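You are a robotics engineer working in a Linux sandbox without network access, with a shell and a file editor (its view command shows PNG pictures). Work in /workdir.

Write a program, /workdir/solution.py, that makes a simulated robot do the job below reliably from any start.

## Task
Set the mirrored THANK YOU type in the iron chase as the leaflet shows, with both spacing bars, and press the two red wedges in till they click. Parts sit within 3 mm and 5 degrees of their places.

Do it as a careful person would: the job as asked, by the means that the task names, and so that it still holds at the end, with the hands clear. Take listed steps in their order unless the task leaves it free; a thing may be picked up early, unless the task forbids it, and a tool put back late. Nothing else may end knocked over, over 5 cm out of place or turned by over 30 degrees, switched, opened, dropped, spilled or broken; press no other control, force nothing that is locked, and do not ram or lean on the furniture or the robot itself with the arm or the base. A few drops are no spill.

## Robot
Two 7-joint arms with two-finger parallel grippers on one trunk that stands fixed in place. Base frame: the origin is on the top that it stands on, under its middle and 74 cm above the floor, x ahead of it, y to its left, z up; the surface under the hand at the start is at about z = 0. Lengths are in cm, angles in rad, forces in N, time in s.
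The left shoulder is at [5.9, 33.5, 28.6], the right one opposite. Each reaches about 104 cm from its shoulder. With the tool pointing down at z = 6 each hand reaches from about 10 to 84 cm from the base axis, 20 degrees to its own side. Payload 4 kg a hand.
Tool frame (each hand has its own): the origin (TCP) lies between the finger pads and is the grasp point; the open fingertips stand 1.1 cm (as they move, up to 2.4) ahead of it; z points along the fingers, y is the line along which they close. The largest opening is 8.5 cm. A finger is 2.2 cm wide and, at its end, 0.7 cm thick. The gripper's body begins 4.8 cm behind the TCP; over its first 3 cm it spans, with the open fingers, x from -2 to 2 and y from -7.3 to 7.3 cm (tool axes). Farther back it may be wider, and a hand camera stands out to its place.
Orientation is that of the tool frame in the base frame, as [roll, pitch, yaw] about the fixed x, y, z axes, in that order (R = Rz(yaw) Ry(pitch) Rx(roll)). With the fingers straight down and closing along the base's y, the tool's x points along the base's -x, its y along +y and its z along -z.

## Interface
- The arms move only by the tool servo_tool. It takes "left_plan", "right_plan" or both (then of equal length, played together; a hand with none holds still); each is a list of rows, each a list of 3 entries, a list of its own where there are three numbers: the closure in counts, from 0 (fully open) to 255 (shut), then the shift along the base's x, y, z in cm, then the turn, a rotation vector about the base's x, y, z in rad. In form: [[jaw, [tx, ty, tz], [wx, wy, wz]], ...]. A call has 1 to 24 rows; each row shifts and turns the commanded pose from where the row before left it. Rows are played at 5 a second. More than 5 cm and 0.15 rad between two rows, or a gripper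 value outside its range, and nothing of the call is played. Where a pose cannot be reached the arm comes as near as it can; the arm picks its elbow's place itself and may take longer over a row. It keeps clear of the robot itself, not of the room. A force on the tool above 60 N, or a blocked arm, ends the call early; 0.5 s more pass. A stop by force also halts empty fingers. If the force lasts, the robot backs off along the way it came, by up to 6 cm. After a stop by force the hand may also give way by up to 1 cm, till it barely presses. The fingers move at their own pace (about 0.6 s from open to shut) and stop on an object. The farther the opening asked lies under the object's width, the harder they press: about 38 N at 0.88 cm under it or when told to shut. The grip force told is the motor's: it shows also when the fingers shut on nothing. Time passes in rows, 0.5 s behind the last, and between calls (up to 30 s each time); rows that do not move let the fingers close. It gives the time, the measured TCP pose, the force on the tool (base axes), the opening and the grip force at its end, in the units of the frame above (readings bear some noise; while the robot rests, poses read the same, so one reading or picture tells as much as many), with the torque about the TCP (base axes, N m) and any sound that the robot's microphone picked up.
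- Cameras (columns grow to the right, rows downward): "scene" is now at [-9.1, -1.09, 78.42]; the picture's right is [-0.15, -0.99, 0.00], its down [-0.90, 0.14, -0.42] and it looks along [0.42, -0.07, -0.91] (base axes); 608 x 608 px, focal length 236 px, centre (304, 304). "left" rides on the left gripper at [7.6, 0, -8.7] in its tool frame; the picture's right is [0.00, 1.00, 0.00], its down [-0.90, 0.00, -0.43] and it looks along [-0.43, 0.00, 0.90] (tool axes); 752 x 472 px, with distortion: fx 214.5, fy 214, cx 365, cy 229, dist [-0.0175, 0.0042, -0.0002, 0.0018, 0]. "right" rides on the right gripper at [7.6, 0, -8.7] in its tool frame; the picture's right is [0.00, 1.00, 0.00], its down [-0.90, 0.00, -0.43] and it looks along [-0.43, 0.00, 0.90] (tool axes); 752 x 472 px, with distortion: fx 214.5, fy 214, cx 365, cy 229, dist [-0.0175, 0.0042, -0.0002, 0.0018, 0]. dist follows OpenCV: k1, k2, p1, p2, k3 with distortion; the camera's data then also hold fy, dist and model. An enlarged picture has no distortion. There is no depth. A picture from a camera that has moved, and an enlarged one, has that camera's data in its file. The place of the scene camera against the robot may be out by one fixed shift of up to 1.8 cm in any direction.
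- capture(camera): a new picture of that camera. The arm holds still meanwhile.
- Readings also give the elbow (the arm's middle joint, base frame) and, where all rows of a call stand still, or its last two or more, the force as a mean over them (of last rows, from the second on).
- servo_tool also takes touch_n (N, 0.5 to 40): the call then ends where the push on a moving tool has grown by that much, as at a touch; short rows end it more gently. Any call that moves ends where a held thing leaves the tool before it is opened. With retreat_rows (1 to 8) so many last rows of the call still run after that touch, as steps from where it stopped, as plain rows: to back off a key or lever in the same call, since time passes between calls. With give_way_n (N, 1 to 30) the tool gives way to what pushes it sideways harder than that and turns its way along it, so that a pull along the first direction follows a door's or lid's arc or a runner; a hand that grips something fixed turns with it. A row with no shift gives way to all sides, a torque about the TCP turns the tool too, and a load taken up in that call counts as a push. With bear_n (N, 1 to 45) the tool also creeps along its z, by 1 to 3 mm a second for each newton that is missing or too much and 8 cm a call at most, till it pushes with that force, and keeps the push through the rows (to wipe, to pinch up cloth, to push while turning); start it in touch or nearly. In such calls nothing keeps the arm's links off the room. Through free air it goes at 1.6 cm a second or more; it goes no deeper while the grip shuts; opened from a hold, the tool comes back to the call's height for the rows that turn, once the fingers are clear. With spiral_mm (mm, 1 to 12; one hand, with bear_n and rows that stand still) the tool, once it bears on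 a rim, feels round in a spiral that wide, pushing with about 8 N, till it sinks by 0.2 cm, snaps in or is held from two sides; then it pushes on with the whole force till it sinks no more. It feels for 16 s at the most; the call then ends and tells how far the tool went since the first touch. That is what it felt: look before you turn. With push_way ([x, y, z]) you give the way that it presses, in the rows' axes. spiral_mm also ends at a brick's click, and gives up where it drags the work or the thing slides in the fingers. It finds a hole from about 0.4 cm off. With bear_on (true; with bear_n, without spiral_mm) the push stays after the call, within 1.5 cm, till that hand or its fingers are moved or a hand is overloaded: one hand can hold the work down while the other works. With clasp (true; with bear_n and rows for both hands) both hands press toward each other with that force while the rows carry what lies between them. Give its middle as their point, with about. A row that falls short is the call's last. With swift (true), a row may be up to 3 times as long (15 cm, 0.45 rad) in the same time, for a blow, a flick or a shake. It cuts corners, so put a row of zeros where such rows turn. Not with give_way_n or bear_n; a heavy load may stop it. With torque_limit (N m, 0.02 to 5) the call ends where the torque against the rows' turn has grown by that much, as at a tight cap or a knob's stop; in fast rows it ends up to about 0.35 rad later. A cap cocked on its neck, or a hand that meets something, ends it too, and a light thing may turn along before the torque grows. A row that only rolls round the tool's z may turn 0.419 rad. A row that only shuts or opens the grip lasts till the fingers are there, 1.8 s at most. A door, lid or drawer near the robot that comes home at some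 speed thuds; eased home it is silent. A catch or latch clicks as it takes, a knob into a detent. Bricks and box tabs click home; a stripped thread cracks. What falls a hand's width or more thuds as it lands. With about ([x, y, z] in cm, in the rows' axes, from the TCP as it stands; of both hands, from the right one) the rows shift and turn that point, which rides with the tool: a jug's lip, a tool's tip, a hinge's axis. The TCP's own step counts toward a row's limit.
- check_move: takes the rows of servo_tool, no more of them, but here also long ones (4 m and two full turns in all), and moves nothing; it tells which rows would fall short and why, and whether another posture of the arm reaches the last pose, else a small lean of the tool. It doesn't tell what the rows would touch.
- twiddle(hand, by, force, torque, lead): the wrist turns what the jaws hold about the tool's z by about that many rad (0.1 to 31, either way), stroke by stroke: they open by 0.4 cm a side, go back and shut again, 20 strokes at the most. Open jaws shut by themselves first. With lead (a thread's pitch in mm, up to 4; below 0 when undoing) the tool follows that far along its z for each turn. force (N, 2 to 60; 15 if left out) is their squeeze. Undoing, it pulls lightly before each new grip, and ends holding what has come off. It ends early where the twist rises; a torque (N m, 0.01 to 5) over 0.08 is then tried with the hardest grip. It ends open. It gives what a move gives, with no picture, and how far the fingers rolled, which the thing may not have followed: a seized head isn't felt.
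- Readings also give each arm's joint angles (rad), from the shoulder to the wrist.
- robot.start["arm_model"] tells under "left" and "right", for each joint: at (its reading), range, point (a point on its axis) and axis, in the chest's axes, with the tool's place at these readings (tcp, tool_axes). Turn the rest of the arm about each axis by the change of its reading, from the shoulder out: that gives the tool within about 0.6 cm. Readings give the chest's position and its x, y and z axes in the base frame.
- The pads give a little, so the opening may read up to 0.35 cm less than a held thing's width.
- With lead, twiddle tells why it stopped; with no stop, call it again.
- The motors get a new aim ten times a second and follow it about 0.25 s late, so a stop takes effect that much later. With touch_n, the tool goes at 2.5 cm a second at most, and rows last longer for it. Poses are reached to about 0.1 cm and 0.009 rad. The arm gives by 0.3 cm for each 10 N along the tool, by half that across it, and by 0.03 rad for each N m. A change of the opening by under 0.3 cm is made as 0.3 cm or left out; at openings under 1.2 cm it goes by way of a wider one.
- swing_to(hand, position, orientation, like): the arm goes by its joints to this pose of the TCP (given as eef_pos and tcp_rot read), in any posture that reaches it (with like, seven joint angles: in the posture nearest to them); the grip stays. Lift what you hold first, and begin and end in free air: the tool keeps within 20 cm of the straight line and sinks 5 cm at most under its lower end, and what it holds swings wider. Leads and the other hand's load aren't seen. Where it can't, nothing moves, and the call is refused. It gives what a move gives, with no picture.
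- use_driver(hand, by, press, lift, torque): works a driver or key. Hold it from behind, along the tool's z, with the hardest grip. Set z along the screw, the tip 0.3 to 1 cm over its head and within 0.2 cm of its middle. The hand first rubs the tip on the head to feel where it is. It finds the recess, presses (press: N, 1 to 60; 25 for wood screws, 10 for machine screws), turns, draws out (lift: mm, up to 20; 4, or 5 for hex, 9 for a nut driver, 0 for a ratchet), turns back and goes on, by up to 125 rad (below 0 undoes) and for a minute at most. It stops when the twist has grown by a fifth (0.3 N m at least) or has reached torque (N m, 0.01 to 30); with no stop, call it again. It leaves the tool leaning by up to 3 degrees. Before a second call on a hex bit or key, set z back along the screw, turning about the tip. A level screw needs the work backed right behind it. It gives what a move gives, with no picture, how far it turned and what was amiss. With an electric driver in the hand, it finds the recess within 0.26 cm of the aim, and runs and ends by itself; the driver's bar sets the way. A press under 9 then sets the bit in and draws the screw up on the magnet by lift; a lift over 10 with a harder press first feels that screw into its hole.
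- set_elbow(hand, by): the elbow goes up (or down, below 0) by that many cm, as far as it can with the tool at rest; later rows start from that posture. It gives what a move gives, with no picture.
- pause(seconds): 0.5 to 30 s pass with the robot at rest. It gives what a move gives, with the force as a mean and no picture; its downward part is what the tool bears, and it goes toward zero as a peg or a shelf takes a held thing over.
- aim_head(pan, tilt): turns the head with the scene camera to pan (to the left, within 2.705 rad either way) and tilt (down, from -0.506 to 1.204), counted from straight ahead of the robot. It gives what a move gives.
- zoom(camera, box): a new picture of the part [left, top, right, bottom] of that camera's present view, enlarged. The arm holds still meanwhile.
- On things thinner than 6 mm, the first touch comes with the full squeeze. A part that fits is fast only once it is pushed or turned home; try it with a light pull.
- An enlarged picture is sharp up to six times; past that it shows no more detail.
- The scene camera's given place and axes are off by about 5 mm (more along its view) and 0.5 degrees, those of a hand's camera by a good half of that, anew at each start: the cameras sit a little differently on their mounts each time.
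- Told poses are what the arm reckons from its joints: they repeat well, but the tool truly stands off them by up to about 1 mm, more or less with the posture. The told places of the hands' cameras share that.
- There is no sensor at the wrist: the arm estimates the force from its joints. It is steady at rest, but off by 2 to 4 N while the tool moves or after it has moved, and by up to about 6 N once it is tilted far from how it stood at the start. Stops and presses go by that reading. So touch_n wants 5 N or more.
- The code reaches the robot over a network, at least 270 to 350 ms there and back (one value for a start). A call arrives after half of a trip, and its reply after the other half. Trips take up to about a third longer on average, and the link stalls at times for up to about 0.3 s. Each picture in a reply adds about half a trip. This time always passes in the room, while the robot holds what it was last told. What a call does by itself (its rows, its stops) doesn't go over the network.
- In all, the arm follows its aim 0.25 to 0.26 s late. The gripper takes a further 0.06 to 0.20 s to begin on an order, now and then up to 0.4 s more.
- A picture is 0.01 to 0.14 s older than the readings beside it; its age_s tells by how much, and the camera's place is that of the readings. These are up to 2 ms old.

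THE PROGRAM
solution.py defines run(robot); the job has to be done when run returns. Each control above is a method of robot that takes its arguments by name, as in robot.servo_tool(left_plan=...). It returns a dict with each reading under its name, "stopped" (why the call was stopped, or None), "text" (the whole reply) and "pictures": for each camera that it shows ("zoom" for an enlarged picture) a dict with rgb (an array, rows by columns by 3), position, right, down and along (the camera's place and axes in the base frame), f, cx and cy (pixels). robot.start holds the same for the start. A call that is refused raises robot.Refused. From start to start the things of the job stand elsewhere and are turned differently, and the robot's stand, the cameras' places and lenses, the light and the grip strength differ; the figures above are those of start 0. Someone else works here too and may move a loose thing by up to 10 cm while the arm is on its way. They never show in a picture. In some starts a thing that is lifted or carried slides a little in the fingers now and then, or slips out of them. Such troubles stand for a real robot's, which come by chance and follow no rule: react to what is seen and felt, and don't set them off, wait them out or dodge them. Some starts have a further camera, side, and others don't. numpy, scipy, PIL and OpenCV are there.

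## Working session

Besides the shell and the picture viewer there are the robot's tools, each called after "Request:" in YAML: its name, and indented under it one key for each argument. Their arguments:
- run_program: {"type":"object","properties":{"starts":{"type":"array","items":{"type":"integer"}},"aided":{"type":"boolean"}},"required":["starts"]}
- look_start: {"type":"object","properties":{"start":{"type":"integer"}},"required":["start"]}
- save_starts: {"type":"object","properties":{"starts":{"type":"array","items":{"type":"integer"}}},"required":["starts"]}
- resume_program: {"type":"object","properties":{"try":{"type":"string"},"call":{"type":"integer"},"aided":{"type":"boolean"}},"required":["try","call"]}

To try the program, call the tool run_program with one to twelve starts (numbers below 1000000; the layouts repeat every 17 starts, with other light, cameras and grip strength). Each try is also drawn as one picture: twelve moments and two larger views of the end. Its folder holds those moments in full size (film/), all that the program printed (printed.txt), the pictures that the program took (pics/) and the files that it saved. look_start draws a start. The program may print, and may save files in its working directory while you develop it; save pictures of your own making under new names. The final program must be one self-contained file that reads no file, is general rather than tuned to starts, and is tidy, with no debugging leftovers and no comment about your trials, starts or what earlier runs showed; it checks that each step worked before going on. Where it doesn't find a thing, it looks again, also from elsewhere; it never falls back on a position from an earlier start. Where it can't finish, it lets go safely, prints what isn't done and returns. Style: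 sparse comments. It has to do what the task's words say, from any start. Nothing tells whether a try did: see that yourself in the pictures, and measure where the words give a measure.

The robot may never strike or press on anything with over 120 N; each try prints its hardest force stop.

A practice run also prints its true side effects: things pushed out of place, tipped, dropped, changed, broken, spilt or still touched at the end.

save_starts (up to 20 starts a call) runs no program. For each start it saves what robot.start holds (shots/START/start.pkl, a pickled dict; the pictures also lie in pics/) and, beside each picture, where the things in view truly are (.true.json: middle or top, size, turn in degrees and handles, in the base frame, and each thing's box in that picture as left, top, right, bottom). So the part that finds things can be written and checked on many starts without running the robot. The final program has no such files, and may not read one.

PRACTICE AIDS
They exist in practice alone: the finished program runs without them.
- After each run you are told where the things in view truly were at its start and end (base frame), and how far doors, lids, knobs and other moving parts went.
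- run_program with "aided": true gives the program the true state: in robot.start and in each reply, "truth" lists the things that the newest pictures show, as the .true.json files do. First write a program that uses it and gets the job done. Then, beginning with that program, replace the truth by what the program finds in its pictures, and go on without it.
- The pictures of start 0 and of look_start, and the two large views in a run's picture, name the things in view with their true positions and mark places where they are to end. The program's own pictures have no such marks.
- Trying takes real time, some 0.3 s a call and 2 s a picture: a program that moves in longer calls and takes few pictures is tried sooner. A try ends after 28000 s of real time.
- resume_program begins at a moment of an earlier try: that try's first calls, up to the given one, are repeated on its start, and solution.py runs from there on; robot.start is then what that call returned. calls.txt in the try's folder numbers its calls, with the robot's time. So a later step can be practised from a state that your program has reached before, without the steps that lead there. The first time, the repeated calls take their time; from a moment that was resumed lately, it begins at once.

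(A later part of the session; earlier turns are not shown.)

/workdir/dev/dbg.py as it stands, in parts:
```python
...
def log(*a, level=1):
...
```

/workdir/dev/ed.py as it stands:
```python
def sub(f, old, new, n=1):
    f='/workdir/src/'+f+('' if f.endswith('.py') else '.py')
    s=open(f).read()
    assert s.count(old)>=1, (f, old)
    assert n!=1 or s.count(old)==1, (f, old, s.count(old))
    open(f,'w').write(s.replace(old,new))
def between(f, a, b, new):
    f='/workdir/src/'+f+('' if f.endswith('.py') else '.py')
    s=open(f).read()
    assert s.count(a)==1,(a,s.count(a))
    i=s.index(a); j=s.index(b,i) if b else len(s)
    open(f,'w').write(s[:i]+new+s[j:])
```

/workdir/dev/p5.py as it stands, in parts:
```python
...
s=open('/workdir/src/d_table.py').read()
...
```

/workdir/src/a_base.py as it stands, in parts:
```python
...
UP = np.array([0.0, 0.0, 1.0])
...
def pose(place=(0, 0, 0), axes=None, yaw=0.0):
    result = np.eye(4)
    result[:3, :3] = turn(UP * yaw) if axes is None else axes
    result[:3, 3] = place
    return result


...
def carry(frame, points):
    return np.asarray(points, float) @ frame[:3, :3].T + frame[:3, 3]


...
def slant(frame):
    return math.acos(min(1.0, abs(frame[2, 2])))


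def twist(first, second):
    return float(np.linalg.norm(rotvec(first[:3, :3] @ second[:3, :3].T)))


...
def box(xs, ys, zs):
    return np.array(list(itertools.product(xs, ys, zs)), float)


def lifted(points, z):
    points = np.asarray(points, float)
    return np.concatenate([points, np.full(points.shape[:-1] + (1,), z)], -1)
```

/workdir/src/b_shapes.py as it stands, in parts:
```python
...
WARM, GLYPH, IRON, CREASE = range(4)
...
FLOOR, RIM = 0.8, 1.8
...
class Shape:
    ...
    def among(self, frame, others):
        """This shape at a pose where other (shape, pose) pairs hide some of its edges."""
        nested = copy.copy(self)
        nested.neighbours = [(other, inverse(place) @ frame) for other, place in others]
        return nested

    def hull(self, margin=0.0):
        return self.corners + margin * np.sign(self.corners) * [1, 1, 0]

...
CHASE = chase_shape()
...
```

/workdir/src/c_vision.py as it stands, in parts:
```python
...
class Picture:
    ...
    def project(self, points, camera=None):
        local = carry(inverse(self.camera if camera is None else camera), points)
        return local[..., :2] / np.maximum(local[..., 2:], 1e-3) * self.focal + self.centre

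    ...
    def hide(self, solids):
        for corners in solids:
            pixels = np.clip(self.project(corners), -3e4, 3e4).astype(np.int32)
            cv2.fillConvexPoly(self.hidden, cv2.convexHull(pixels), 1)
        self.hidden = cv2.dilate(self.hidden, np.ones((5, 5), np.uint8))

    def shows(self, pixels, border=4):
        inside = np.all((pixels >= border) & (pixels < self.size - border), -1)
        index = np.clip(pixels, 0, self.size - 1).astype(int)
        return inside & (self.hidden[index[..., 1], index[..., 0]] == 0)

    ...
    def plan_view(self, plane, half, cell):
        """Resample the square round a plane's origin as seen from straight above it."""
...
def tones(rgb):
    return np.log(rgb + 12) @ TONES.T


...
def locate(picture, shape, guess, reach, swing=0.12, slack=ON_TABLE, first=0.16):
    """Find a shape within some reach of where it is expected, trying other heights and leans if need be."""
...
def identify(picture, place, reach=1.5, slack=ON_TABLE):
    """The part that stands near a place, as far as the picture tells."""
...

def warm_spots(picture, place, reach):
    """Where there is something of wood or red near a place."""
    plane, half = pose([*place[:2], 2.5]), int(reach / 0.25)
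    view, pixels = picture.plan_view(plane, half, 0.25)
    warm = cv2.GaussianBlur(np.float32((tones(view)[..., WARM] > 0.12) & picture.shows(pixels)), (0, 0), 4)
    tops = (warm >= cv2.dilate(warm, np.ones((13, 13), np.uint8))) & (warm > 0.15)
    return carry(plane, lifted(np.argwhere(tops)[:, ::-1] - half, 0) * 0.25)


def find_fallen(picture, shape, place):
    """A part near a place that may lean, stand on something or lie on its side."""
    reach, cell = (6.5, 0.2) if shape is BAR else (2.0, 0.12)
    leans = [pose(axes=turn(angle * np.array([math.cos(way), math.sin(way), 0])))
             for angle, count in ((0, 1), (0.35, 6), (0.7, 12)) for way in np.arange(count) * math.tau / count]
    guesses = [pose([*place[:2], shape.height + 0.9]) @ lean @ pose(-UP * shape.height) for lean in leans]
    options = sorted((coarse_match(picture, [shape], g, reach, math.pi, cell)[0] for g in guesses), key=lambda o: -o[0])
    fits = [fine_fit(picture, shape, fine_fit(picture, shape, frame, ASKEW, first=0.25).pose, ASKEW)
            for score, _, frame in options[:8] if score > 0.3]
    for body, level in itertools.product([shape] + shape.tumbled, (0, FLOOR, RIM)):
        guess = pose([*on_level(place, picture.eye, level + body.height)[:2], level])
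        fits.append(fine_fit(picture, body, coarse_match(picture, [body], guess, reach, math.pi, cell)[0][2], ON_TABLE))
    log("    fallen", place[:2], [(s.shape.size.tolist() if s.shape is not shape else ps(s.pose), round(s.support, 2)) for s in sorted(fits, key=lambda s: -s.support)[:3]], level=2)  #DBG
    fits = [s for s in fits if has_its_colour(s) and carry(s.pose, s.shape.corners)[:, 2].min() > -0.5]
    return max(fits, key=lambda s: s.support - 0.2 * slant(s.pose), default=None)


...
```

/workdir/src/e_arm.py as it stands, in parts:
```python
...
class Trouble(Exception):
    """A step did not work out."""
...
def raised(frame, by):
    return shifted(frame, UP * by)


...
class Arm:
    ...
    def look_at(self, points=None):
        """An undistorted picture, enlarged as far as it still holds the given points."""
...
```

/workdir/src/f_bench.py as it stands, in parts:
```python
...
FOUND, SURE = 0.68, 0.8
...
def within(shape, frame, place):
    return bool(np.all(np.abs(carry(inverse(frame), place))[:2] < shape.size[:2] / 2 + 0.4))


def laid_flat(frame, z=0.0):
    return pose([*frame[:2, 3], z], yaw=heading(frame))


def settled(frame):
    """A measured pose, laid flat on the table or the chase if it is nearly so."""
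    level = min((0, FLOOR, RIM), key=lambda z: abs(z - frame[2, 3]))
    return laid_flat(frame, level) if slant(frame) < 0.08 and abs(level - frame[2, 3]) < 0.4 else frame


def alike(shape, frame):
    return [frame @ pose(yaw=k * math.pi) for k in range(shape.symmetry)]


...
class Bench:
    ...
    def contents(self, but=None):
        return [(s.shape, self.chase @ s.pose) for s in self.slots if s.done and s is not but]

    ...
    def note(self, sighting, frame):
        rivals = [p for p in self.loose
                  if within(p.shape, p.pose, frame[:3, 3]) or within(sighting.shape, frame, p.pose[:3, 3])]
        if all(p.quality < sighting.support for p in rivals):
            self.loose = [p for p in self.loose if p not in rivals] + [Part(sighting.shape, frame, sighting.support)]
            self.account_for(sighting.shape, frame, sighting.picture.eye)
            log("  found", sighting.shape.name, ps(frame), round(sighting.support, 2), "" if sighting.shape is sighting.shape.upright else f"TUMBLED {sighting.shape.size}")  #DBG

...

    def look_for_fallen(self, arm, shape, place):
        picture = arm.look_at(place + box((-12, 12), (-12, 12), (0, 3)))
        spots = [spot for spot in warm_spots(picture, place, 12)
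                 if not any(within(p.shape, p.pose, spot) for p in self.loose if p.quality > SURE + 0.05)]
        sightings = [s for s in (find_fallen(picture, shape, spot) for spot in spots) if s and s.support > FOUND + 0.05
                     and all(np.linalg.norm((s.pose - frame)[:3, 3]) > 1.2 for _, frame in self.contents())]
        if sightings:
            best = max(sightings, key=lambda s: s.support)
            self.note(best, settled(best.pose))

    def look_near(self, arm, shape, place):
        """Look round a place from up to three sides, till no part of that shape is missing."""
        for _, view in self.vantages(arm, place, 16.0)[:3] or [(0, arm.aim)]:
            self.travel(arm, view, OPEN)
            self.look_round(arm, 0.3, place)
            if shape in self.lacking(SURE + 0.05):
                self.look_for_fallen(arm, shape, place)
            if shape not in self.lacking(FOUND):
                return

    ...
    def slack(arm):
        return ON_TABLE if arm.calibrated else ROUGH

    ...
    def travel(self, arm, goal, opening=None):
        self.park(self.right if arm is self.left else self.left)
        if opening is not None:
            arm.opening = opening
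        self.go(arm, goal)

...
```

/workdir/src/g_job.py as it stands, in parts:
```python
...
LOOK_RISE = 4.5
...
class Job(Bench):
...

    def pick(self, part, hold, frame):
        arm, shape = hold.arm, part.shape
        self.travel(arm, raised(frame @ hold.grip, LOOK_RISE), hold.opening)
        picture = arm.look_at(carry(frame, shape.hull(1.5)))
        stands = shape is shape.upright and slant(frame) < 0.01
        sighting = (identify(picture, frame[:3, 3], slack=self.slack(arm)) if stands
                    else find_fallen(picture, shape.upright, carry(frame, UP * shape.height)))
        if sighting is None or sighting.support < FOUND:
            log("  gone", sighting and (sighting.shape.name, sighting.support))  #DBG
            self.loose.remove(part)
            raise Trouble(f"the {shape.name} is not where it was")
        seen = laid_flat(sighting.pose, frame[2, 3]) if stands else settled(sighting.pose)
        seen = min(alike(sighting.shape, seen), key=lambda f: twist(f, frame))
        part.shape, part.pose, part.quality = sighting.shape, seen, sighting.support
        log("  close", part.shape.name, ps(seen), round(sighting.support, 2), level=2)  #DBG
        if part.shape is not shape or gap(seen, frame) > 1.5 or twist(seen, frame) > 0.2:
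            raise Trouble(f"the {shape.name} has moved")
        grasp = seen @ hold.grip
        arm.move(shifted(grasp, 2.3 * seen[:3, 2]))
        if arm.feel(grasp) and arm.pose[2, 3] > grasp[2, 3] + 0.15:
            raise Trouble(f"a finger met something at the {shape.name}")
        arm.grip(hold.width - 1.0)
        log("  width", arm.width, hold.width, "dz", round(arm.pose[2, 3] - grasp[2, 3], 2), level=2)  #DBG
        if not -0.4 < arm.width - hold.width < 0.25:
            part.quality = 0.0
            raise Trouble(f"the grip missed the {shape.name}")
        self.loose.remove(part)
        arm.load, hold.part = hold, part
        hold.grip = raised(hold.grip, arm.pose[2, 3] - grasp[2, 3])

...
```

View /workdir/t.png

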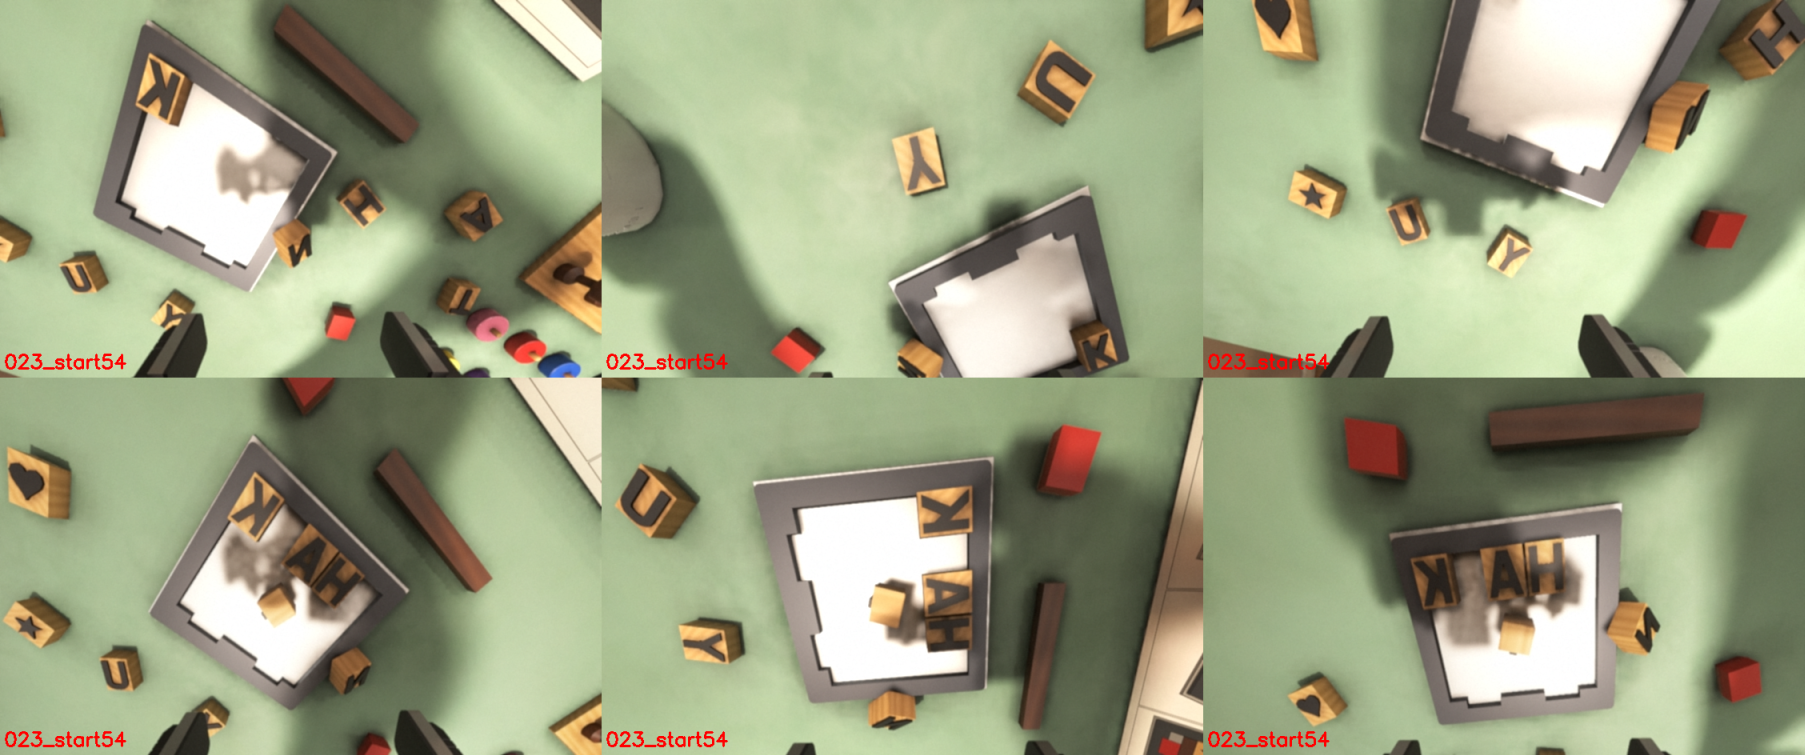

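```bash
cd /workdir/dev; cat ed.py; python3 - <<'E'
from ed import *
sub('c_vision.py', '''def warm_spots(picture, place, reach):
    """Where there is something of wood or red near a place."""
    plane, half = pose([*place[:2], 2.5]), int(reach / 0.25)
    view, pixels = picture.plan_view(plane, half, 0.25)
    warm = cv2.GaussianBlur(np.float32((tones(view)[..., WARM] > 0.12) & picture.shows(pixels)), (0, 0), 4)
    tops = (warm >= cv2.dilate(warm, np.ones((13, 13), np.uint8))) & (warm > 0.15)
    return carry(plane, lifted(np.argwhere(tops)[:, ::-1] - half, 0) * 0.25)


def find_fallen(picture, shape, place):
    """A part near a place that may lean, stand on something or lie on its side."""
''', '''def warm_spots(picture, place, reach, known):
    """Where there is something of wood or red near a place, apart from the known (shape, pose) pairs."""
    picture = copy.copy(picture)
    picture.hide([carry(frame, shape.corners) for shape, frame in known])
    plane, half = pose([*place[:2], 2.5]), int(reach / 0.25)
    view, pixels = picture.plan_view(plane, half, 0.25)
    warm = cv2.GaussianBlur(np.clip(4 * tones(view)[..., WARM] - 0.5, 0, 1) * picture.shows(pixels), (0, 0), 4)
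    tops = (warm >= cv2.dilate(warm, np.ones((13, 13), np.uint8))) & (warm > 0.15)
    return carry(plane, lifted(np.argwhere(tops)[:, ::-1] - half, 0) * 0.25)


def find_fallen(picture, shape, place, levels):
    """A part near a place that may lean, or stand or lie at one of some levels."""
''')
sub('c_vision.py', "itertools.product([shape] + shape.tumbled, (0, FLOOR, RIM))", "itertools.product([shape] + shape.tumbled, levels)")
sub('c_vision.py', '''        for corners in solids:
            pixels = np.clip(self.project(corners), -3e4, 3e4).astype(np.int32)
            cv2.fillConvexPoly(self.hidden, cv2.convexHull(pixels), 1)
        self.hidden = cv2.dilate(self.hidden, np.ones((5, 5), np.uint8))
''', '''        cover = np.zeros_like(self.hidden)
        for corners in solids:
            pixels = np.clip(self.project(corners), -3e4, 3e4).astype(np.int32)
            cv2.fillConvexPoly(cover, cv2.convexHull(pixels), 1)
        self.hidden = self.hidden | cv2.dilate(cover, np.ones((5, 5), np.uint8))
''')
between('f_bench.py', '    def look_for_fallen(', '    def look_near(', '''    def levels(self, place):
        return (FLOOR, RIM) if within(CHASE, self.chase, place * [1, 1, 0]) else (0,)

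    def look_for_fallen(self, arm, shape, place):
        picture = arm.look_at(place + box((-10, 10), (-10, 10), (0, 3)))
        known = self.contents() + [(p.shape, p.pose) for p in self.loose if p.quality > SURE + 0.05]
        sightings = [find_fallen(picture, shape, spot, self.levels(spot)) for spot in warm_spots(picture, place, 9, known)]
        sightings = [s for s in sightings if s and s.support > FOUND + 0.05
                     and all(np.linalg.norm((s.pose - frame)[:3, 3]) > 1.2 for _, frame in known)]
        if sightings:
            best = max(sightings, key=lambda s: s.support + 0.1 * (s.shape is shape))
            self.note(best, settled(best.pose))

''')
between('g_job.py', '    def pick(self', '        part.shape, part.pose, part.quality =', '''    def sight_part(self, arm, shape, frame):
        """Take a close look at a loose part. Gives the sighting and the pose that it stands for."""
        picture = arm.look_at(carry(frame, shape.hull(1.5)))
        if slant(frame) > 0.01:
            sighting = find_fallen(picture, shape, carry(frame, UP * shape.height), self.levels(frame[:3, 3]))
        elif shape is shape.upright:
            sighting = identify(picture, frame[:3, 3], slack=self.slack(arm))
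        else:
            sighting = locate(picture, shape.among(frame, [(CHASE, self.chase)]), frame, 0.8)
            sighting.shape = shape
        if sighting is None or sighting.support < (FOUND if shape is shape.upright else 0.5):
            log("  gone", sighting and (sighting.shape.name, sighting.support))  #DBG
            return None, frame
        seen = settled(sighting.pose) if slant(frame) > 0.01 else laid_flat(sighting.pose, frame[2, 3])
        return sighting, min(alike(sighting.shape, seen), key=lambda f: twist(f, frame))

    def pick(self, part, hold, frame):
        arm, shape = hold.arm, part.shape
        self.travel(arm, raised(frame @ hold.grip, LOOK_RISE), hold.opening)
        sighting, seen = self.sight_part(arm, shape, frame)
        if sighting is None:
            self.loose.remove(part)
            raise Trouble(f"the {shape.name} is not where it was")
''')
E
sed -n '/def sight_part/,/def sight_load/p' ../src/g_job.py
```

```text
def sub(f, old, new, n=1):
    f='/workdir/src/'+f+('' if f.endswith('.py') else '.py')
    s=open(f).read()
    assert s.count(old)>=1, (f, old)
    assert n!=1 or s.count(old)==1, (f, old, s.count(old))
    open(f,'w').write(s.replace(old,new))
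def between(f, a, b, new):
    f='/workdir/src/'+f+('' if f.endswith('.py') else '.py')
    s=open(f).read()
    assert s.count(a)==1,(a,s.count(a))
    i=s.index(a); j=s.index(b,i) if b else len(s)
    open(f,'w').write(s[:i]+new+s[j:])
    def sight_part(self, arm, shape, frame):
        """Take a close look at a loose part. Gives the sighting and the pose that it stands for."""
        picture = arm.look_at(carry(frame, shape.hull(1.5)))
        if slant(frame) > 0.01:
            sighting = find_fallen(picture, shape, carry(frame, UP * shape.height), self.levels(frame[:3, 3]))
        elif shape is shape.upright:
            sighting = identify(picture, frame[:3, 3], slack=self.slack(arm))
        else:
            sighting = locate(picture, shape.among(frame, [(CHASE, self.chase)]), frame, 0.8)
            sighting.shape = shape
        if sighting is None or sighting.support < (FOUND if shape is shape.upright else 0.5):
            log("  gone", sighting and (sighting.shape.name, sighting.support))  #DBG
            return None, frame
        seen = settled(sighting.pose) if slant(frame) > 0.01 else laid_flat(sighting.pose, frame[2, 3])
        return sighting, min(alike(sighting.shape, seen), key=lambda f: twist(f, frame))

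    def pick(self, part, hold, frame):
        arm, shape = hold.arm, part.shape
        self.travel(arm, raised(frame @ hold.grip, LOOK_RISE), hold.opening)
        sighting, seen = self.sight_part(arm, shape, frame)
        if sighting is None:
            self.loose.remove(part)
            raise Trouble(f"the {shape.name} is not where it was")
        part.shape, part.pose, part.quality = sighting.shape, seen, sighting.support
        log("  close", part.shape.name, ps(seen), round(sighting.support, 2), level=2)  #DBG
        if part.shape is not shape or gap(seen, frame) > 1.5 or twist(seen, frame) > 0.2:
            raise Trouble(f"the {shape.name} has moved")
        grasp = seen @ hold.grip
        arm.move(shifted(grasp, 2.3 * seen[:3, 2]))
        if arm.feel(grasp) and arm.pose[2, 3] > grasp[2, 3] + 0.15:
            raise Trouble(f"a finger met something at the {shape.name}")
        arm.grip(hold.width - 1.0)
        log("  width", arm.width, hold.width, "dz", round(arm.pose[2, 3] - grasp[2, 3], 2), level=2)  #DBG
        if not -0.4 < arm.width - hold.width < 0.25:
            part.quality = 0.0
            raise Trouble(f"the grip missed the {shape.name}")
        self.loose.remove(part)
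        arm.load, hold.part = hold, part
        hold.grip = raised(hold.grip, arm.pose[2, 3] - grasp[2, 3])

    def sight_load(self, arm, others=()):
```

```bash
cd /workdir; (cat src/*.py dev/dbg.py dev/drop2.py; echo 'SEED, SHARE, MODES, FIRST, LAST = 0, 1.0, ["rim","rim","in","by","side","side"], 0, 5') > solution.py; python3 -c "import ast;ast.parse(open('solution.py').read())"
```

```text
(no output)
```

Request:
run_program:
  starts: [52,54,44,45]

```text
start 52: the program ran to its end; ended at 745 s after 477 calls; force stops 0; side effects: none; picture: runs/024_start52/film.png
truly, at the start (base frame, cm): iron chase middle [31.5, -2.8, 0.9], turned -92.0 degrees; letter t block middle [15.2, -24.8, 1.2], turned -26.0 degrees; letter h block middle [14.0, 7.9, 1.2], turned -7.0 degrees; letter a block middle [41.5, -16.8, 1.2], turned -57.0 degrees; letter n block middle [31.9, 9.3, 1.2], turned 88.0 degrees; letter k block middle [39.7, 24.8, 1.2], turned -18.0 degrees; star block middle [30.4, 26.7, 1.2], turned -89.0 degrees; letter y block middle [39.0, -23.8, 1.2], turned 179.0 degrees; letter o block middle [40.6, 15.7, 1.2], turned 81.0 degrees; letter u block middle [28.2, -16.2, 1.2], turned -85.0 degrees; heart block middle [13.5, -5.4, 1.2], turned 18.0 degrees; spacing bar middle [29.5, 17.0, 0.7], turned -149.0 degrees; spacing bar middle [47.5, -4.6, 0.7], turned 57.0 degrees; red wedge middle [32.3, -28.6, 1.1], turned -26.0 degrees; red wedge middle [46.5, -25.4, 1.1], turned 19.0 degrees; leaflet middle [63.4, -4.5, 13.3], turned -90.0 degrees
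truly, at the end (base frame, cm): iron chase middle [31.5, -2.8, 0.9], turned -92.0 degrees; letter t block middle [35.9, -8.2, 2.0], turned -92.0 degrees; letter h block middle [36.0, -5.7, 2.0], turned -92.0 degrees; letter a block middle [36.1, -3.0, 2.0], turned -92.0 degrees; letter n block middle [36.2, -0.2, 2.0], turned 88.0 degrees; letter k block middle [36.3, 2.3, 2.0], turned -92.0 degrees; star block middle [30.4, 26.7, 1.2], turned -89.0 degrees; letter y block middle [39.0, -23.8, 1.2], turned 179.0 degrees; letter o block middle [40.6, 15.7, 1.2], turned 81.0 degrees; letter u block middle [28.2, -16.2, 1.2], turned -85.0 degrees; heart block middle [13.5, -5.4, 1.2], turned 18.0 degrees; spacing bar middle [29.5, 17.0, 0.7], turned -149.0 degrees; spacing bar middle [47.5, -4.6, 0.7], turned 57.0 degrees; red wedge middle [32.3, -28.6, 1.1], turned -26.0 degrees; red wedge middle [46.5, -25.4, 1.1], turned 19.0 degrees; stamp handle middle [42.0, -50.0, 3.8], turned 90.0 degrees
Not set: bar, heart, U, O, Y, star, bar, wedge, wedge.
 744.6  END ['bar', 'heart', 'U', 'O', 'Y', 'star', 'bar', 'wedge', 'wedge']

start 54: the program ran to its end; ended at 971 s after 604 calls; force stops 0; side effects: none; picture: runs/024_start54/film.png
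truly, at the start (base frame, cm): iron chase middle [31.1, 56.4, 0.9], turned -90.0 degrees; letter t block middle [34.2, 28.3, 1.2], turned 113.0 degrees; letter h block middle [36.7, 43.7, 1.2], turned -14.0 degrees; letter a block middle [41.2, 33.9, 1.2], turned 166.0 degrees; letter n block middle [39.9, 74.3, 1.2], turned -46.0 degrees; letter k block middle [31.3, 81.3, 1.2], turned 159.0 degrees; star block middle [16.0, 71.9, 1.2], turned -9.0 degrees; letter y block middle [16.4, 54.4, 1.2], turned -102.0 degrees; letter o block middle [38.4, 84.0, 1.2], turned 48.0 degrees; letter u block middle [16.3, 64.0, 1.2], turned -54.0 degrees; heart block middle [26.8, 75.0, 1.2], turned -74.0 degrees; spacing bar middle [52.7, 82.5, 0.7], turned -12.0 degrees; spacing bar middle [43.6, 50.1, 0.7], turned -93.0 degrees; red wedge middle [43.7, 63.8, 1.1], turned 77.0 degrees; red wedge middle [24.8, 37.6, 1.1], turned -163.0 degrees; stamp handle middle [42.0, 10.0, 3.8], turned 90.0 degrees
truly, at the end (base frame, cm): iron chase middle [31.1, 56.4, 0.9], turned -90.0 degrees; letter t block middle [35.7, 51.1, 2.0], turned -90.0 degrees; letter h block middle [35.7, 53.6, 2.0], turned 90.0 degrees; letter a block middle [35.7, 56.3, 2.0], turned -90.0 degrees; letter n block middle [35.7, 59.1, 2.0], turned 90.0 degrees; letter k block middle [35.7, 61.6, 2.0], turned -90.0 degrees; star block middle [16.0, 71.9, 1.2], turned -9.0 degrees; letter y block middle [16.4, 54.4, 1.2], turned -102.0 degrees; letter o block middle [38.4, 84.0, 1.2], turned 48.0 degrees; letter u block middle [16.3, 64.0, 1.2], turned -54.0 degrees; heart block middle [26.8, 75.0, 1.2], turned -74.0 degrees; spacing bar middle [52.7, 82.5, 0.7], turned -12.0 degrees; spacing bar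 middle [43.6, 50.1, 0.7], turned -93.0 degrees; red wedge middle [43.7, 63.8, 1.1], turned 77.0 degrees; red wedge middle [24.8, 37.6, 1.1], turned -163.0 degrees; label feeder middle [43.1, -60.5, 3.8], turned -90.0 degrees
Not set: bar, heart, U, O, Y, star, bar, wedge, wedge.
 970.6  END ['bar', 'heart', 'U', 'O', 'Y', 'star', 'bar', 'wedge', 'wedge']

start 44: the program ran to its end; ended at 1000 s after 633 calls; force stops 0; side effects: none; picture: runs/024_start44/film.png
truly, at the start (base frame, cm): iron chase middle [39.5, -2.0, 0.9], turned -12.0 degrees; letter t block middle [15.7, 5.7, 1.2], turned 95.0 degrees; letter h block middle [37.7, 17.9, 1.2], turned -78.0 degrees; letter a block middle [44.7, -26.1, 1.2], turned -75.0 degrees; letter n block middle [4.3, 15.7, 1.2], turned -70.0 degrees; letter k block middle [37.5, 12.8, 1.2], turned -100.0 degrees; star block middle [8.7, 5.1, 1.2], turned -36.0 degrees; letter y block middle [23.1, 7.5, 1.2], turned -83.0 degrees; letter o block middle [23.3, -3.7, 1.2], turned -124.0 degrees; letter u block middle [23.0, -27.5, 1.2], turned 129.0 degrees; heart block middle [47.7, -15.1, 1.2], turned -165.0 degrees; spacing bar middle [24.1, 33.9, 0.7], turned -5.0 degrees; spacing bar middle [52.5, 17.0, 0.7], turned 32.0 degrees; red wedge middle [9.3, -9.1, 1.1], turned -8.0 degrees; red wedge middle [41.9, -20.9, 1.1], turned 103.0 degrees; stamp handle middle [48.0, -39.0, 3.8], turned 90.0 degrees
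truly, at the end (base frame, cm): iron chase middle [39.5, -2.0, 0.9], turned -12.0 degrees; letter t block middle [45.6, 1.4, 2.0], turned -12.0 degrees; letter h block middle [43.1, 2.0, 2.0], turned -12.0 degrees; letter a block middle [40.5, 2.5, 2.0], turned -12.0 degrees; letter n block middle [37.8, 3.1, 2.0], turned -12.0 degrees; letter k block middle [35.3, 3.6, 2.0], turned -12.0 degrees; star block middle [8.7, 5.1, 1.2], turned -36.0 degrees; letter y block middle [23.1, 7.5, 1.2], turned -83.0 degrees; letter o block middle [23.3, -3.7, 1.2], turned -124.0 degrees; letter u block middle [23.0, -27.5, 1.2], turned 129.0 degrees; heart block middle [47.7, -15.1, 1.2], turned -165.0 degrees; spacing bar middle [24.1, 33.9, 0.7], turned -5.0 degrees; spacing bar middle [52.5, 17.0, 0.7], turned 32.0 degrees; red wedge middle [9.3, -9.1, 1.1], turned -8.0 degrees; red wedge middle [41.9, -20.9, 1.1], turned 103.0 degrees; stamp handle middle [42.0, -50.0, 3.8], turned 90.0 degrees
Not set: bar, heart, U, O, Y, star, bar, wedge, wedge.
1000.0  END ['bar', 'heart', 'U', 'O', 'Y', 'star', 'bar', 'wedge', 'wedge']

start 45: the program ran to its end; ended at 697 s after 446 calls; force stops 0; side effects: none; picture: runs/024_start45/film.png
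truly, at the start (base frame, cm): iron chase middle [32.8, 62.5, 0.9], turned -94.0 degrees; letter t block middle [18.6, 52.3, 1.2], turned -71.0 degrees; letter h block middle [55.2, 83.1, 1.2], turned 68.0 degrees; letter a block middle [33.8, 34.8, 1.2], turned 100.0 degrees; letter n block middle [13.7, 76.4, 1.2], turned -150.0 degrees; letter k block middle [12.5, 51.4, 1.2], turned -99.0 degrees; star block middle [48.6, 70.8, 1.2], turned 106.0 degrees; letter y block middle [47.8, 36.8, 1.2], turned 143.0 degrees; letter o block middle [29.5, 83.7, 1.2], turned -49.0 degrees; letter u block middle [27.5, 40.8, 1.2], turned -120.0 degrees; heart block middle [24.5, 48.9, 1.2], turned -95.0 degrees; spacing bar middle [12.8, 83.2, 0.7], turned 172.0 degrees; spacing bar middle [31.7, 77.1, 0.7], turned -8.0 degrees; red wedge middle [18.2, 45.1, 1.1], turned 36.0 degrees; red wedge middle [33.7, 41.3, 1.1], turned 163.0 degrees; stamp handle middle [42.0, 10.0, 3.8], turned 90.0 degrees
truly, at the end (base frame, cm): iron chase middle [32.8, 62.5, 0.9], turned -94.0 degrees; letter t block middle [37.5, 63.8, 4.3], turned -126.0 degrees; letter h block middle [37.2, 59.4, 2.0], turned 86.0 degrees; letter a block middle [37.4, 62.1, 2.0], turned -94.0 degrees; letter n block middle [37.6, 64.9, 2.0], turned -94.0 degrees; letter k block middle [37.7, 67.4, 2.0], turned -94.0 degrees; star block middle [48.6, 70.8, 1.2], turned 106.0 degrees; letter y block middle [47.8, 36.8, 1.2], turned 143.0 degrees; letter o block middle [29.5, 83.7, 1.2], turned -49.0 degrees; letter u block middle [27.5, 40.8, 1.2], turned -120.0 degrees; heart block middle [24.5, 48.9, 1.2], turned -95.0 degrees; spacing bar middle [12.8, 83.2, 0.7], turned 172.0 degrees; spacing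 bar middle [31.7, 77.1, 0.7], turned -8.0 degrees; red wedge middle [18.2, 45.1, 1.1], turned 36.0 degrees; red wedge middle [33.7, 41.3, 1.1], turned 163.0 degrees; label feeder middle [43.1, -60.5, 3.8], turned -90.0 degrees
Not set: T, bar, heart, U, O, Y, star, bar, wedge, wedge.
 697.0  END ['T', 'bar', 'heart', 'U', 'O', 'Y', 'star', 'bar', 'wedge', 'wedge']
```

```bash
cd /workdir; for r in runs/024_*; do echo "=== $r"; grep -E "forced|GAVE UP|ROLL|gone|moved|TROUBLE|  SET|HEARD|stop:" $r/log.txt | grep -v "let fall" | cut -c1-150 ; done | head -150
```

```text
=== runs/024_start44
  98 148.7  TROUBLE forced rim K [31.06 -1.89 3.30 yaw -163.7 tilt 0.0]
 115 172.1  ROLL K [3.4  2.05 2.46] ('left', 1, -0.75) [28.16 -2.86 0.00 yaw -89.0 tilt 0.0] 3.6
 120 183.3    gone ('K', 0.42372873425483704)
 120 183.3  TROUBLE the K is not where it was
 155 245.3  TROUBLE the K has moved
 163 253.9  ROLL K [2.46 2.05 3.4 ] ('left', 1, -0.6) [31.39 -3.37 0.00 yaw -89.1 tilt 0.0] 3.4
 171 271.2    gone ('K', 0.4936169981956482)
 171 271.2  TROUBLE the K is not where it was
 178 280.9  ROLL K [3.4  2.05 2.46] ('right', 1, -0.75) [28.09 -2.91 0.00 yaw -89.5 tilt 0.0] 4.6
 185 293.6    gone ('K', 0.4259259104728699)
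 185 293.6  TROUBLE the K is not where it was
 193 301.5  ROLL K [3.4  2.05 2.46] ('left', 1, -0.6) [28.08 -2.90 0.00 yaw -89.9 tilt 0.0] 6.9
 219 344.6  ROLL K [3.4  2.46 2.3 ] ('left', 1, -0.75) [22.74 -11.99 0.00 yaw -89.3 tilt 0.0] 5.0
 232 370.4     stop: stopped in row 10 (left hand): the force on the tool changed by as much as was asked; the commanded pose now l [1.2, -0.6, 1.7]
 242 382.1  ROLL K [3.4  2.05 2.46] ('left', 1, -0.75) [20.65 -11.98 0.00 yaw -89.3 tilt 0.0] 3.6
 288 460.0    SET K [0.02 -0.03 0.01 yaw 0.0 tilt 0.1] 0.99
 295 471.1  TROUBLE forced by N [38.26 -11.74 2.20 yaw 67.5 tilt 0.0]
 333 530.6    SET N [0.03 0.03 -0.00 yaw -0.2 tilt 0.0] 0.83
 354 563.0    SET A [0.00 0.04 -0.00 yaw 0.2 tilt 0.1] 0.92
 363 577.4  TROUBLE forced in H [39.12 -6.20 3.40 yaw -108.8 tilt 0.0]
 376 594.2  ROLL H [3.4  2.05 2.61] ('left', 1, -0.75) [40.35 -4.09 0.80 yaw -23.8 tilt 0.0] 3.7
 382 606.2    gone ('H', 0.4444444477558136)
 382 606.2  TROUBLE the H is not where it was
 391 617.1  ROLL H [3.4  2.05 2.61] ('right', 1, -0.75) [40.35 -4.08 0.80 yaw -24.1 tilt 0.0] 3.7
 434 687.8    SET H [0.01 -0.01 0.00 yaw 0.3 tilt 0.0] 0.95
 451 719.1  TROUBLE forced side T [21.00 16.00 1.59 yaw 92.8 tilt 57.3]
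 468 743.0  ROLL T [3.4  2.05 2.36] ('right', 1, -0.45) [20.92 14.01 0.00 yaw 15.6 tilt 0.0] 9.0
 476 750.7  TROUBLE there is no clear way
 476 750.7  ROLL T [3.4  2.05 2.36] ('right', 1, -0.45) [20.92 14.01 0.00 yaw 15.6 tilt 0.0] 17.0
 482 750.7  TROUBLE there is no clear way
 482 750.7  ROLL T [3.4  2.05 2.36] ('right', 1, -0.3) [20.92 14.01 0.00 yaw 15.6 tilt 0.0] 19.8
 509 796.7  ROLL T [3.4  2.36 2.3 ] ('left', 1, -0.75) [21.21 17.32 0.00 yaw -73.0 tilt 0.0] 4.7
 518 815.7    gone ('T', 0.38684213161468506)
 518 815.7  TROUBLE the T is not where it was
 527 825.9  ROLL T [3.4  2.36 2.3 ] ('right', 1, -0.75) [21.31 17.22 0.00 yaw -72.4 tilt 0.0] 4.7
 558 874.9  ROLL T [3.4  2.05 2.36] ('left', 1, -0.75) [19.09 17.34 0.00 yaw -71.8 tilt 0.0] 3.7
 569 896.2    gone ('T', 0.45555558800697327)
 569 896.2  TROUBLE the T is not where it was
 578 906.5  ROLL T [3.4  2.36 2.3 ] ('right', 1, -0.75) [19.27 17.34 0.00 yaw -71.9 tilt 0.0] 4.7
 627 988.2    SET T [-0.02 -0.02 -0.00 yaw -0.1 tilt 0.0] 0.99
=== runs/024_start45
  95 150.9    SET K [0.04 0.02 0.00 yaw 0.5 tilt 0.1] 0.94
 103 163.3  TROUBLE forced rim N [24.16 62.21 3.30 yaw 150.0 tilt 0.0]
 117 182.5  ROLL N [3.4  2.05 2.69] ('left', 1, -0.75) [21.31 63.74 0.00 yaw -80.7 tilt 0.0] 3.3
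 143 221.2  ROLL N [3.4  2.69 2.3 ] ('left', 1, -0.75) [17.51 63.54 0.00 yaw -78.9 tilt 0.0] 5.8
 172 267.1  ROLL N [3.4  2.05 2.69] ('left', 1, -0.75) [18.73 62.78 0.00 yaw 56.1 tilt 0.0] 3.3
 220 343.6    SET N [0.03 -0.00 -0.00 yaw 0.2 tilt 0.1] 0.98
 233 365.9  TROUBLE forced rim A [24.05 64.01 3.30 yaw 141.9 tilt 0.0]
 248 386.6  ROLL A [3.4  2.05 2.81] ('left', 1, -0.6) [22.22 66.41 0.00 yaw -108.1 tilt 0.0] 3.8
 272 423.8  ROLL A [3.4  2.81 2.3 ] ('left', 1, -0.75) [17.00 70.73 0.00 yaw -56.7 tilt 0.0] 6.3
 296 462.1  ROLL A [2.81 2.05 3.4 ] ('left', 1, -0.6) [15.07 70.47 0.00 yaw -94.8 tilt 0.0] 3.0
 300 470.7    gone ('A', 0.4783950448036194)
 300 470.7  TROUBLE the A is not where it was
 308 479.3  ROLL A [3.4  2.05 2.81] ('left', 1, -0.75) [14.99 70.42 0.00 yaw -95.1 tilt 0.0] 5.2
 356 556.1    SET A [0.05 -0.02 -0.00 yaw -0.1 tilt 0.0] 0.97
 363 568.5  TROUBLE forced by H [31.49 52.04 2.20 yaw -168.4 tilt 0.0]
 416 651.5    SET H [0.06 0.02 -0.00 yaw -0.2 tilt 0.0] 0.99
 422 660.6  TROUBLE forced in T [37.42 63.75 3.40 yaw -126.4 tilt 0.0]
 443 689.8  TROUBLE GAVE UP T lost T
=== runs/024_start52
  94 141.9  TROUBLE forced rim K [32.08 -11.42 3.30 yaw 4.7 tilt 0.0]
 108 160.4  ROLL K [3.4  2.05 2.46] ('right', 1, -0.75) [36.05 -13.82 0.00 yaw -19.1 tilt 0.0] 3.6
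 128 198.4     stop: stopped in row 9 (right hand): the force on the tool changed by as much as was asked; the commanded pose now l [-0.4, 2.2, -1.4]
 137 207.1  ROLL K [3.4  2.46 2.3 ] ('right', 1, -0.6) [31.95 -19.00 0.00 yaw -154.6 tilt 0.0] 8.0
 154 242.1     stop: stopped in row 10 (right hand): the force on the tool changed by as much as was asked; the commanded pose now  [0.1, 1.4, 0.8]
 164 251.9  ROLL K [3.4  2.05 2.46] ('left', 1, 0.3) [19.39 -0.48 0.00 yaw 70.8 tilt 0.0] 14.6
 214 332.8    SET K [0.03 -0.00 0.01 yaw -0.0 tilt 0.0] 0.96
 220 341.4  TROUBLE forced rim N [22.59 1.37 3.30 yaw -49.4 tilt 0.0]
 232 356.0  ROLL N [3.4  2.05 2.69] ('right', 1, -0.75) [21.65 3.57 0.00 yaw 45.5 tilt 0.0] 6.3
 250 390.7     stop: stopped in row 10 (right hand): the force on the tool changed by as much as was asked; the commanded pose now  [-2.0, 1.0, -0.7]
 259 398.9  ROLL N [3.4  2.69 2.3 ] ('right', 1, -0.75) [18.52 -0.98 0.00 yaw 46.7 tilt 0.0] 5.8
 263 408.4    gone ('N', 0.47500014305114746)
 263 408.4  TROUBLE the N is not where it was
 297 459.6    SET N [0.04 -0.01 -0.01 yaw 0.3 tilt 0.2] 0.98
 304 470.5  TROUBLE forced side A [25.00 -24.00 1.78 yaw -7.1 tilt 57.3]
 321 496.5  ROLL A [3.4  2.05 2.81] ('left', 1, 0.75) [23.21 -23.81 0.00 yaw 83.9 tilt 0.0] 3.8
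 365 566.5    SET A [0.00 0.01 -0.00 yaw -0.0 tilt 0.2] 0.97
 373 580.5  TROUBLE forced in H [30.70 -6.96 3.40 yaw -1.6 tilt 0.0]
 409 634.5    SET H [0.02 0.01 -0.00 yaw 0.0 tilt 0.2] 0.98
 418 648.1  TROUBLE forced by T [32.27 7.56 2.20 yaw 6.5 tilt 0.0]
 474 738.5    SET T [0.05 -0.01 0.00 yaw 0.2 tilt 0.0] 0.99
=== runs/024_start54
  76 132.2  TROUBLE forced rim K [32.29 65.20 3.30 yaw 104.6 tilt 0.0]
  93 157.1  ROLL K [3.4  2.46 2.3 ] ('left', 1, -0.75) [30.02 71.22 0.00 yaw -14.2 tilt 0.0] 5.0
 118 196.9  ROLL K [2.46 2.05 3.4 ] ('left', 1, -0.6) [34.37 70.31 0.00 yaw 30.2 tilt 0.0] 3.0
 122 207.6    gone ('K', 0.3166666030883789)
 122 207.6  TROUBLE the K is not where it was
 136 224.7  ROLL K [3.4  2.05 2.46] ('left', 1, -0.75) [34.18 69.95 0.00 yaw 31.0 tilt 0.0] 5.6
 186 310.4    SET K [0.05 0.06 0.00 yaw 0.2 tilt 0.0] 0.95
 193 321.9  TROUBLE forced rim N [30.29 47.80 3.30 yaw -41.7 tilt 0.0]
 214 351.3  ROLL N [3.4  2.05 2.69] ('left', 1, -0.75) [32.64 45.61 0.00 yaw 32.9 tilt 0.0] 4.1
 240 390.0  ROLL N [3.4  2.69 2.3 ] ('left', 1, -0.75) [32.47 33.56 0.00 yaw -11.1 tilt 0.0] 6.2
 245 401.9    gone ('N', 0.4124999940395355)
 245 401.9  TROUBLE the N is not where it was
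 265 425.6  ROLL N [3.4  2.69 2.3 ] ('left', 1, -0.6) [32.50 33.51 0.00 yaw -11.2 tilt 0.0] 11.6
 302 482.0  ROLL N [3.4  2.05 2.69] ('left', 1, -0.6) [25.29 2.87 0.00 yaw -55.3 tilt 0.0] 9.3
 358 578.4    SET N [0.07 0.03 0.00 yaw 0.1 tilt 0.0] 0.94
 367 593.5  TROUBLE forced in A [26.04 52.07 3.40 yaw 152.1 tilt 0.0]
 404 652.4    SET A [0.08 -0.00 -0.00 yaw -0.0 tilt 0.0] 0.96
 413 667.5  TROUBLE forced side H [35.00 36.00 1.70 yaw 148.2 tilt 57.3]
 429 689.6  ROLL H [3.4  2.05 2.61] ('left', 1, -0.75) [36.65 35.44 0.00 yaw -114.3 tilt 0.0] 3.4
 476 764.5    SET H [0.10 -0.02 -0.00 yaw -0.1 tilt 0.0] 0.97
 487 783.5  TROUBLE forced in T [33.19 55.56 3.40 yaw 75.9 tilt 0.0]
 502 807.0  ROLL T [2.36 2.05 3.4 ] ('left', 1, -0.6) [31.45 56.18 0.80 yaw 61.4 tilt 0.0] 3.0
 508 820.1    gone ('T', 0.149305522441864)
 508 820.1  TROUBLE the T is not where it was
 518 833.3  ROLL T [2.36 2.05 3.4 ] ('left', 1, -0.75) [31.49 56.23 0.80 yaw 61.3 tilt 0.0] 5.0
 524 844.8    gone ('T', 0.32291659712791443)
 524 844.8  TROUBLE the T is not where it was
 533 857.4  ROLL T [2.36 2.05 3.4 ] ('left', 1, -0.45) [31.45 56.25 0.80 yaw 61.1 tilt 0.0] 8.2
 539 868.6    gone ('T', 0.23611104488372803)
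 539 868.6  TROUBLE the T is not where it was
 548 880.4  ROLL T [2.36 2.05 3.4 ] ('left', 1, 0.45) [31.45 56.24 0.80 yaw 61.0 tilt 0.0] 10.3
 597 958.0    SET T [0.03 -0.04 0.00 yaw 0.5 tilt 0.0] 0.98
```

```bash
cd /workdir; grep -l -E "slipped out|left the|leaves|no longer" runs/*/log.txt | grep -v -E "019|02[1-4]"; grep -h -E "TROUBLE|stop:" runs/01[0-8]*/log.txt runs/020*/log.txt | sed -E 's/^ *[0-9]+ *[0-9.]+ +//; s/row [0-9]+//; s/\[.*//; s/the (K|N|A|H|T|heart|U|O|Y|star|bar|wedge)\b/the X/' | cut -c1-100 | sort | uniq -c | sort -rn | head -30; ls -d runs/01[0-8]* runs/020* | wc -l
```

```text
runs/012_start4/log.txt
runs/015_start8/log.txt
runs/017_start10/log.txt
runs/017_start7/log.txt
runs/018_start43/log.txt
    211 stop: stopped in  (left hand): the force on the tool changed by as much as was asked; the commanded 
     88 TROUBLE caught
     34 TROUBLE there is no clear way
     25 TROUBLE the X does not go in
     23 stop: stopped in  (right hand): the force on the tool changed by as much as was asked; the commanded
     23 TROUBLE the X is not where it was
     16 TROUBLE the chase is not where it was
      9 stop: stopped in  (left hand): the arm was blocked (upper arm on something outside); the commanded p
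      7 TROUBLE stopped in  (left hand): the arm was blocked (upper arm on something outside); the commanded
      6 stop: stopped in  (left hand): the held thing left the tool; the commanded pose is now the measured 
      6 TROUBLE the grip missed the X
      5 TROUBLE stopped in  (left hand): the held thing left the tool; the commanded pose is now the measure
      3 TROUBLE the X is not in its place
      2 TROUBLE the X has moved
      1 stop: stopped in  (right hand): the held thing left the tool; the commanded pose is now the measured
      1 stop: stopped in  (left hand): the force on the tool passed its limit at 66 N (the readings are from
      1 stop: stopped in  (left hand): the arm was blocked (forearm on something outside); the commanded pos
      1 TROUBLE the chase is out of reach
      1 TROUBLE the arm fell short
      1 TROUBLE the X is not as it was in the fingers
      1 TROUBLE the X has slid too far in the fingers
      1 TROUBLE the X caught on something
      1 TROUBLE stopped in  (right hand): the held thing left the tool; the commanded pose is now the measur
      1 TROUBLE something stands in the way
      1 TROUBLE in recovery
40
```

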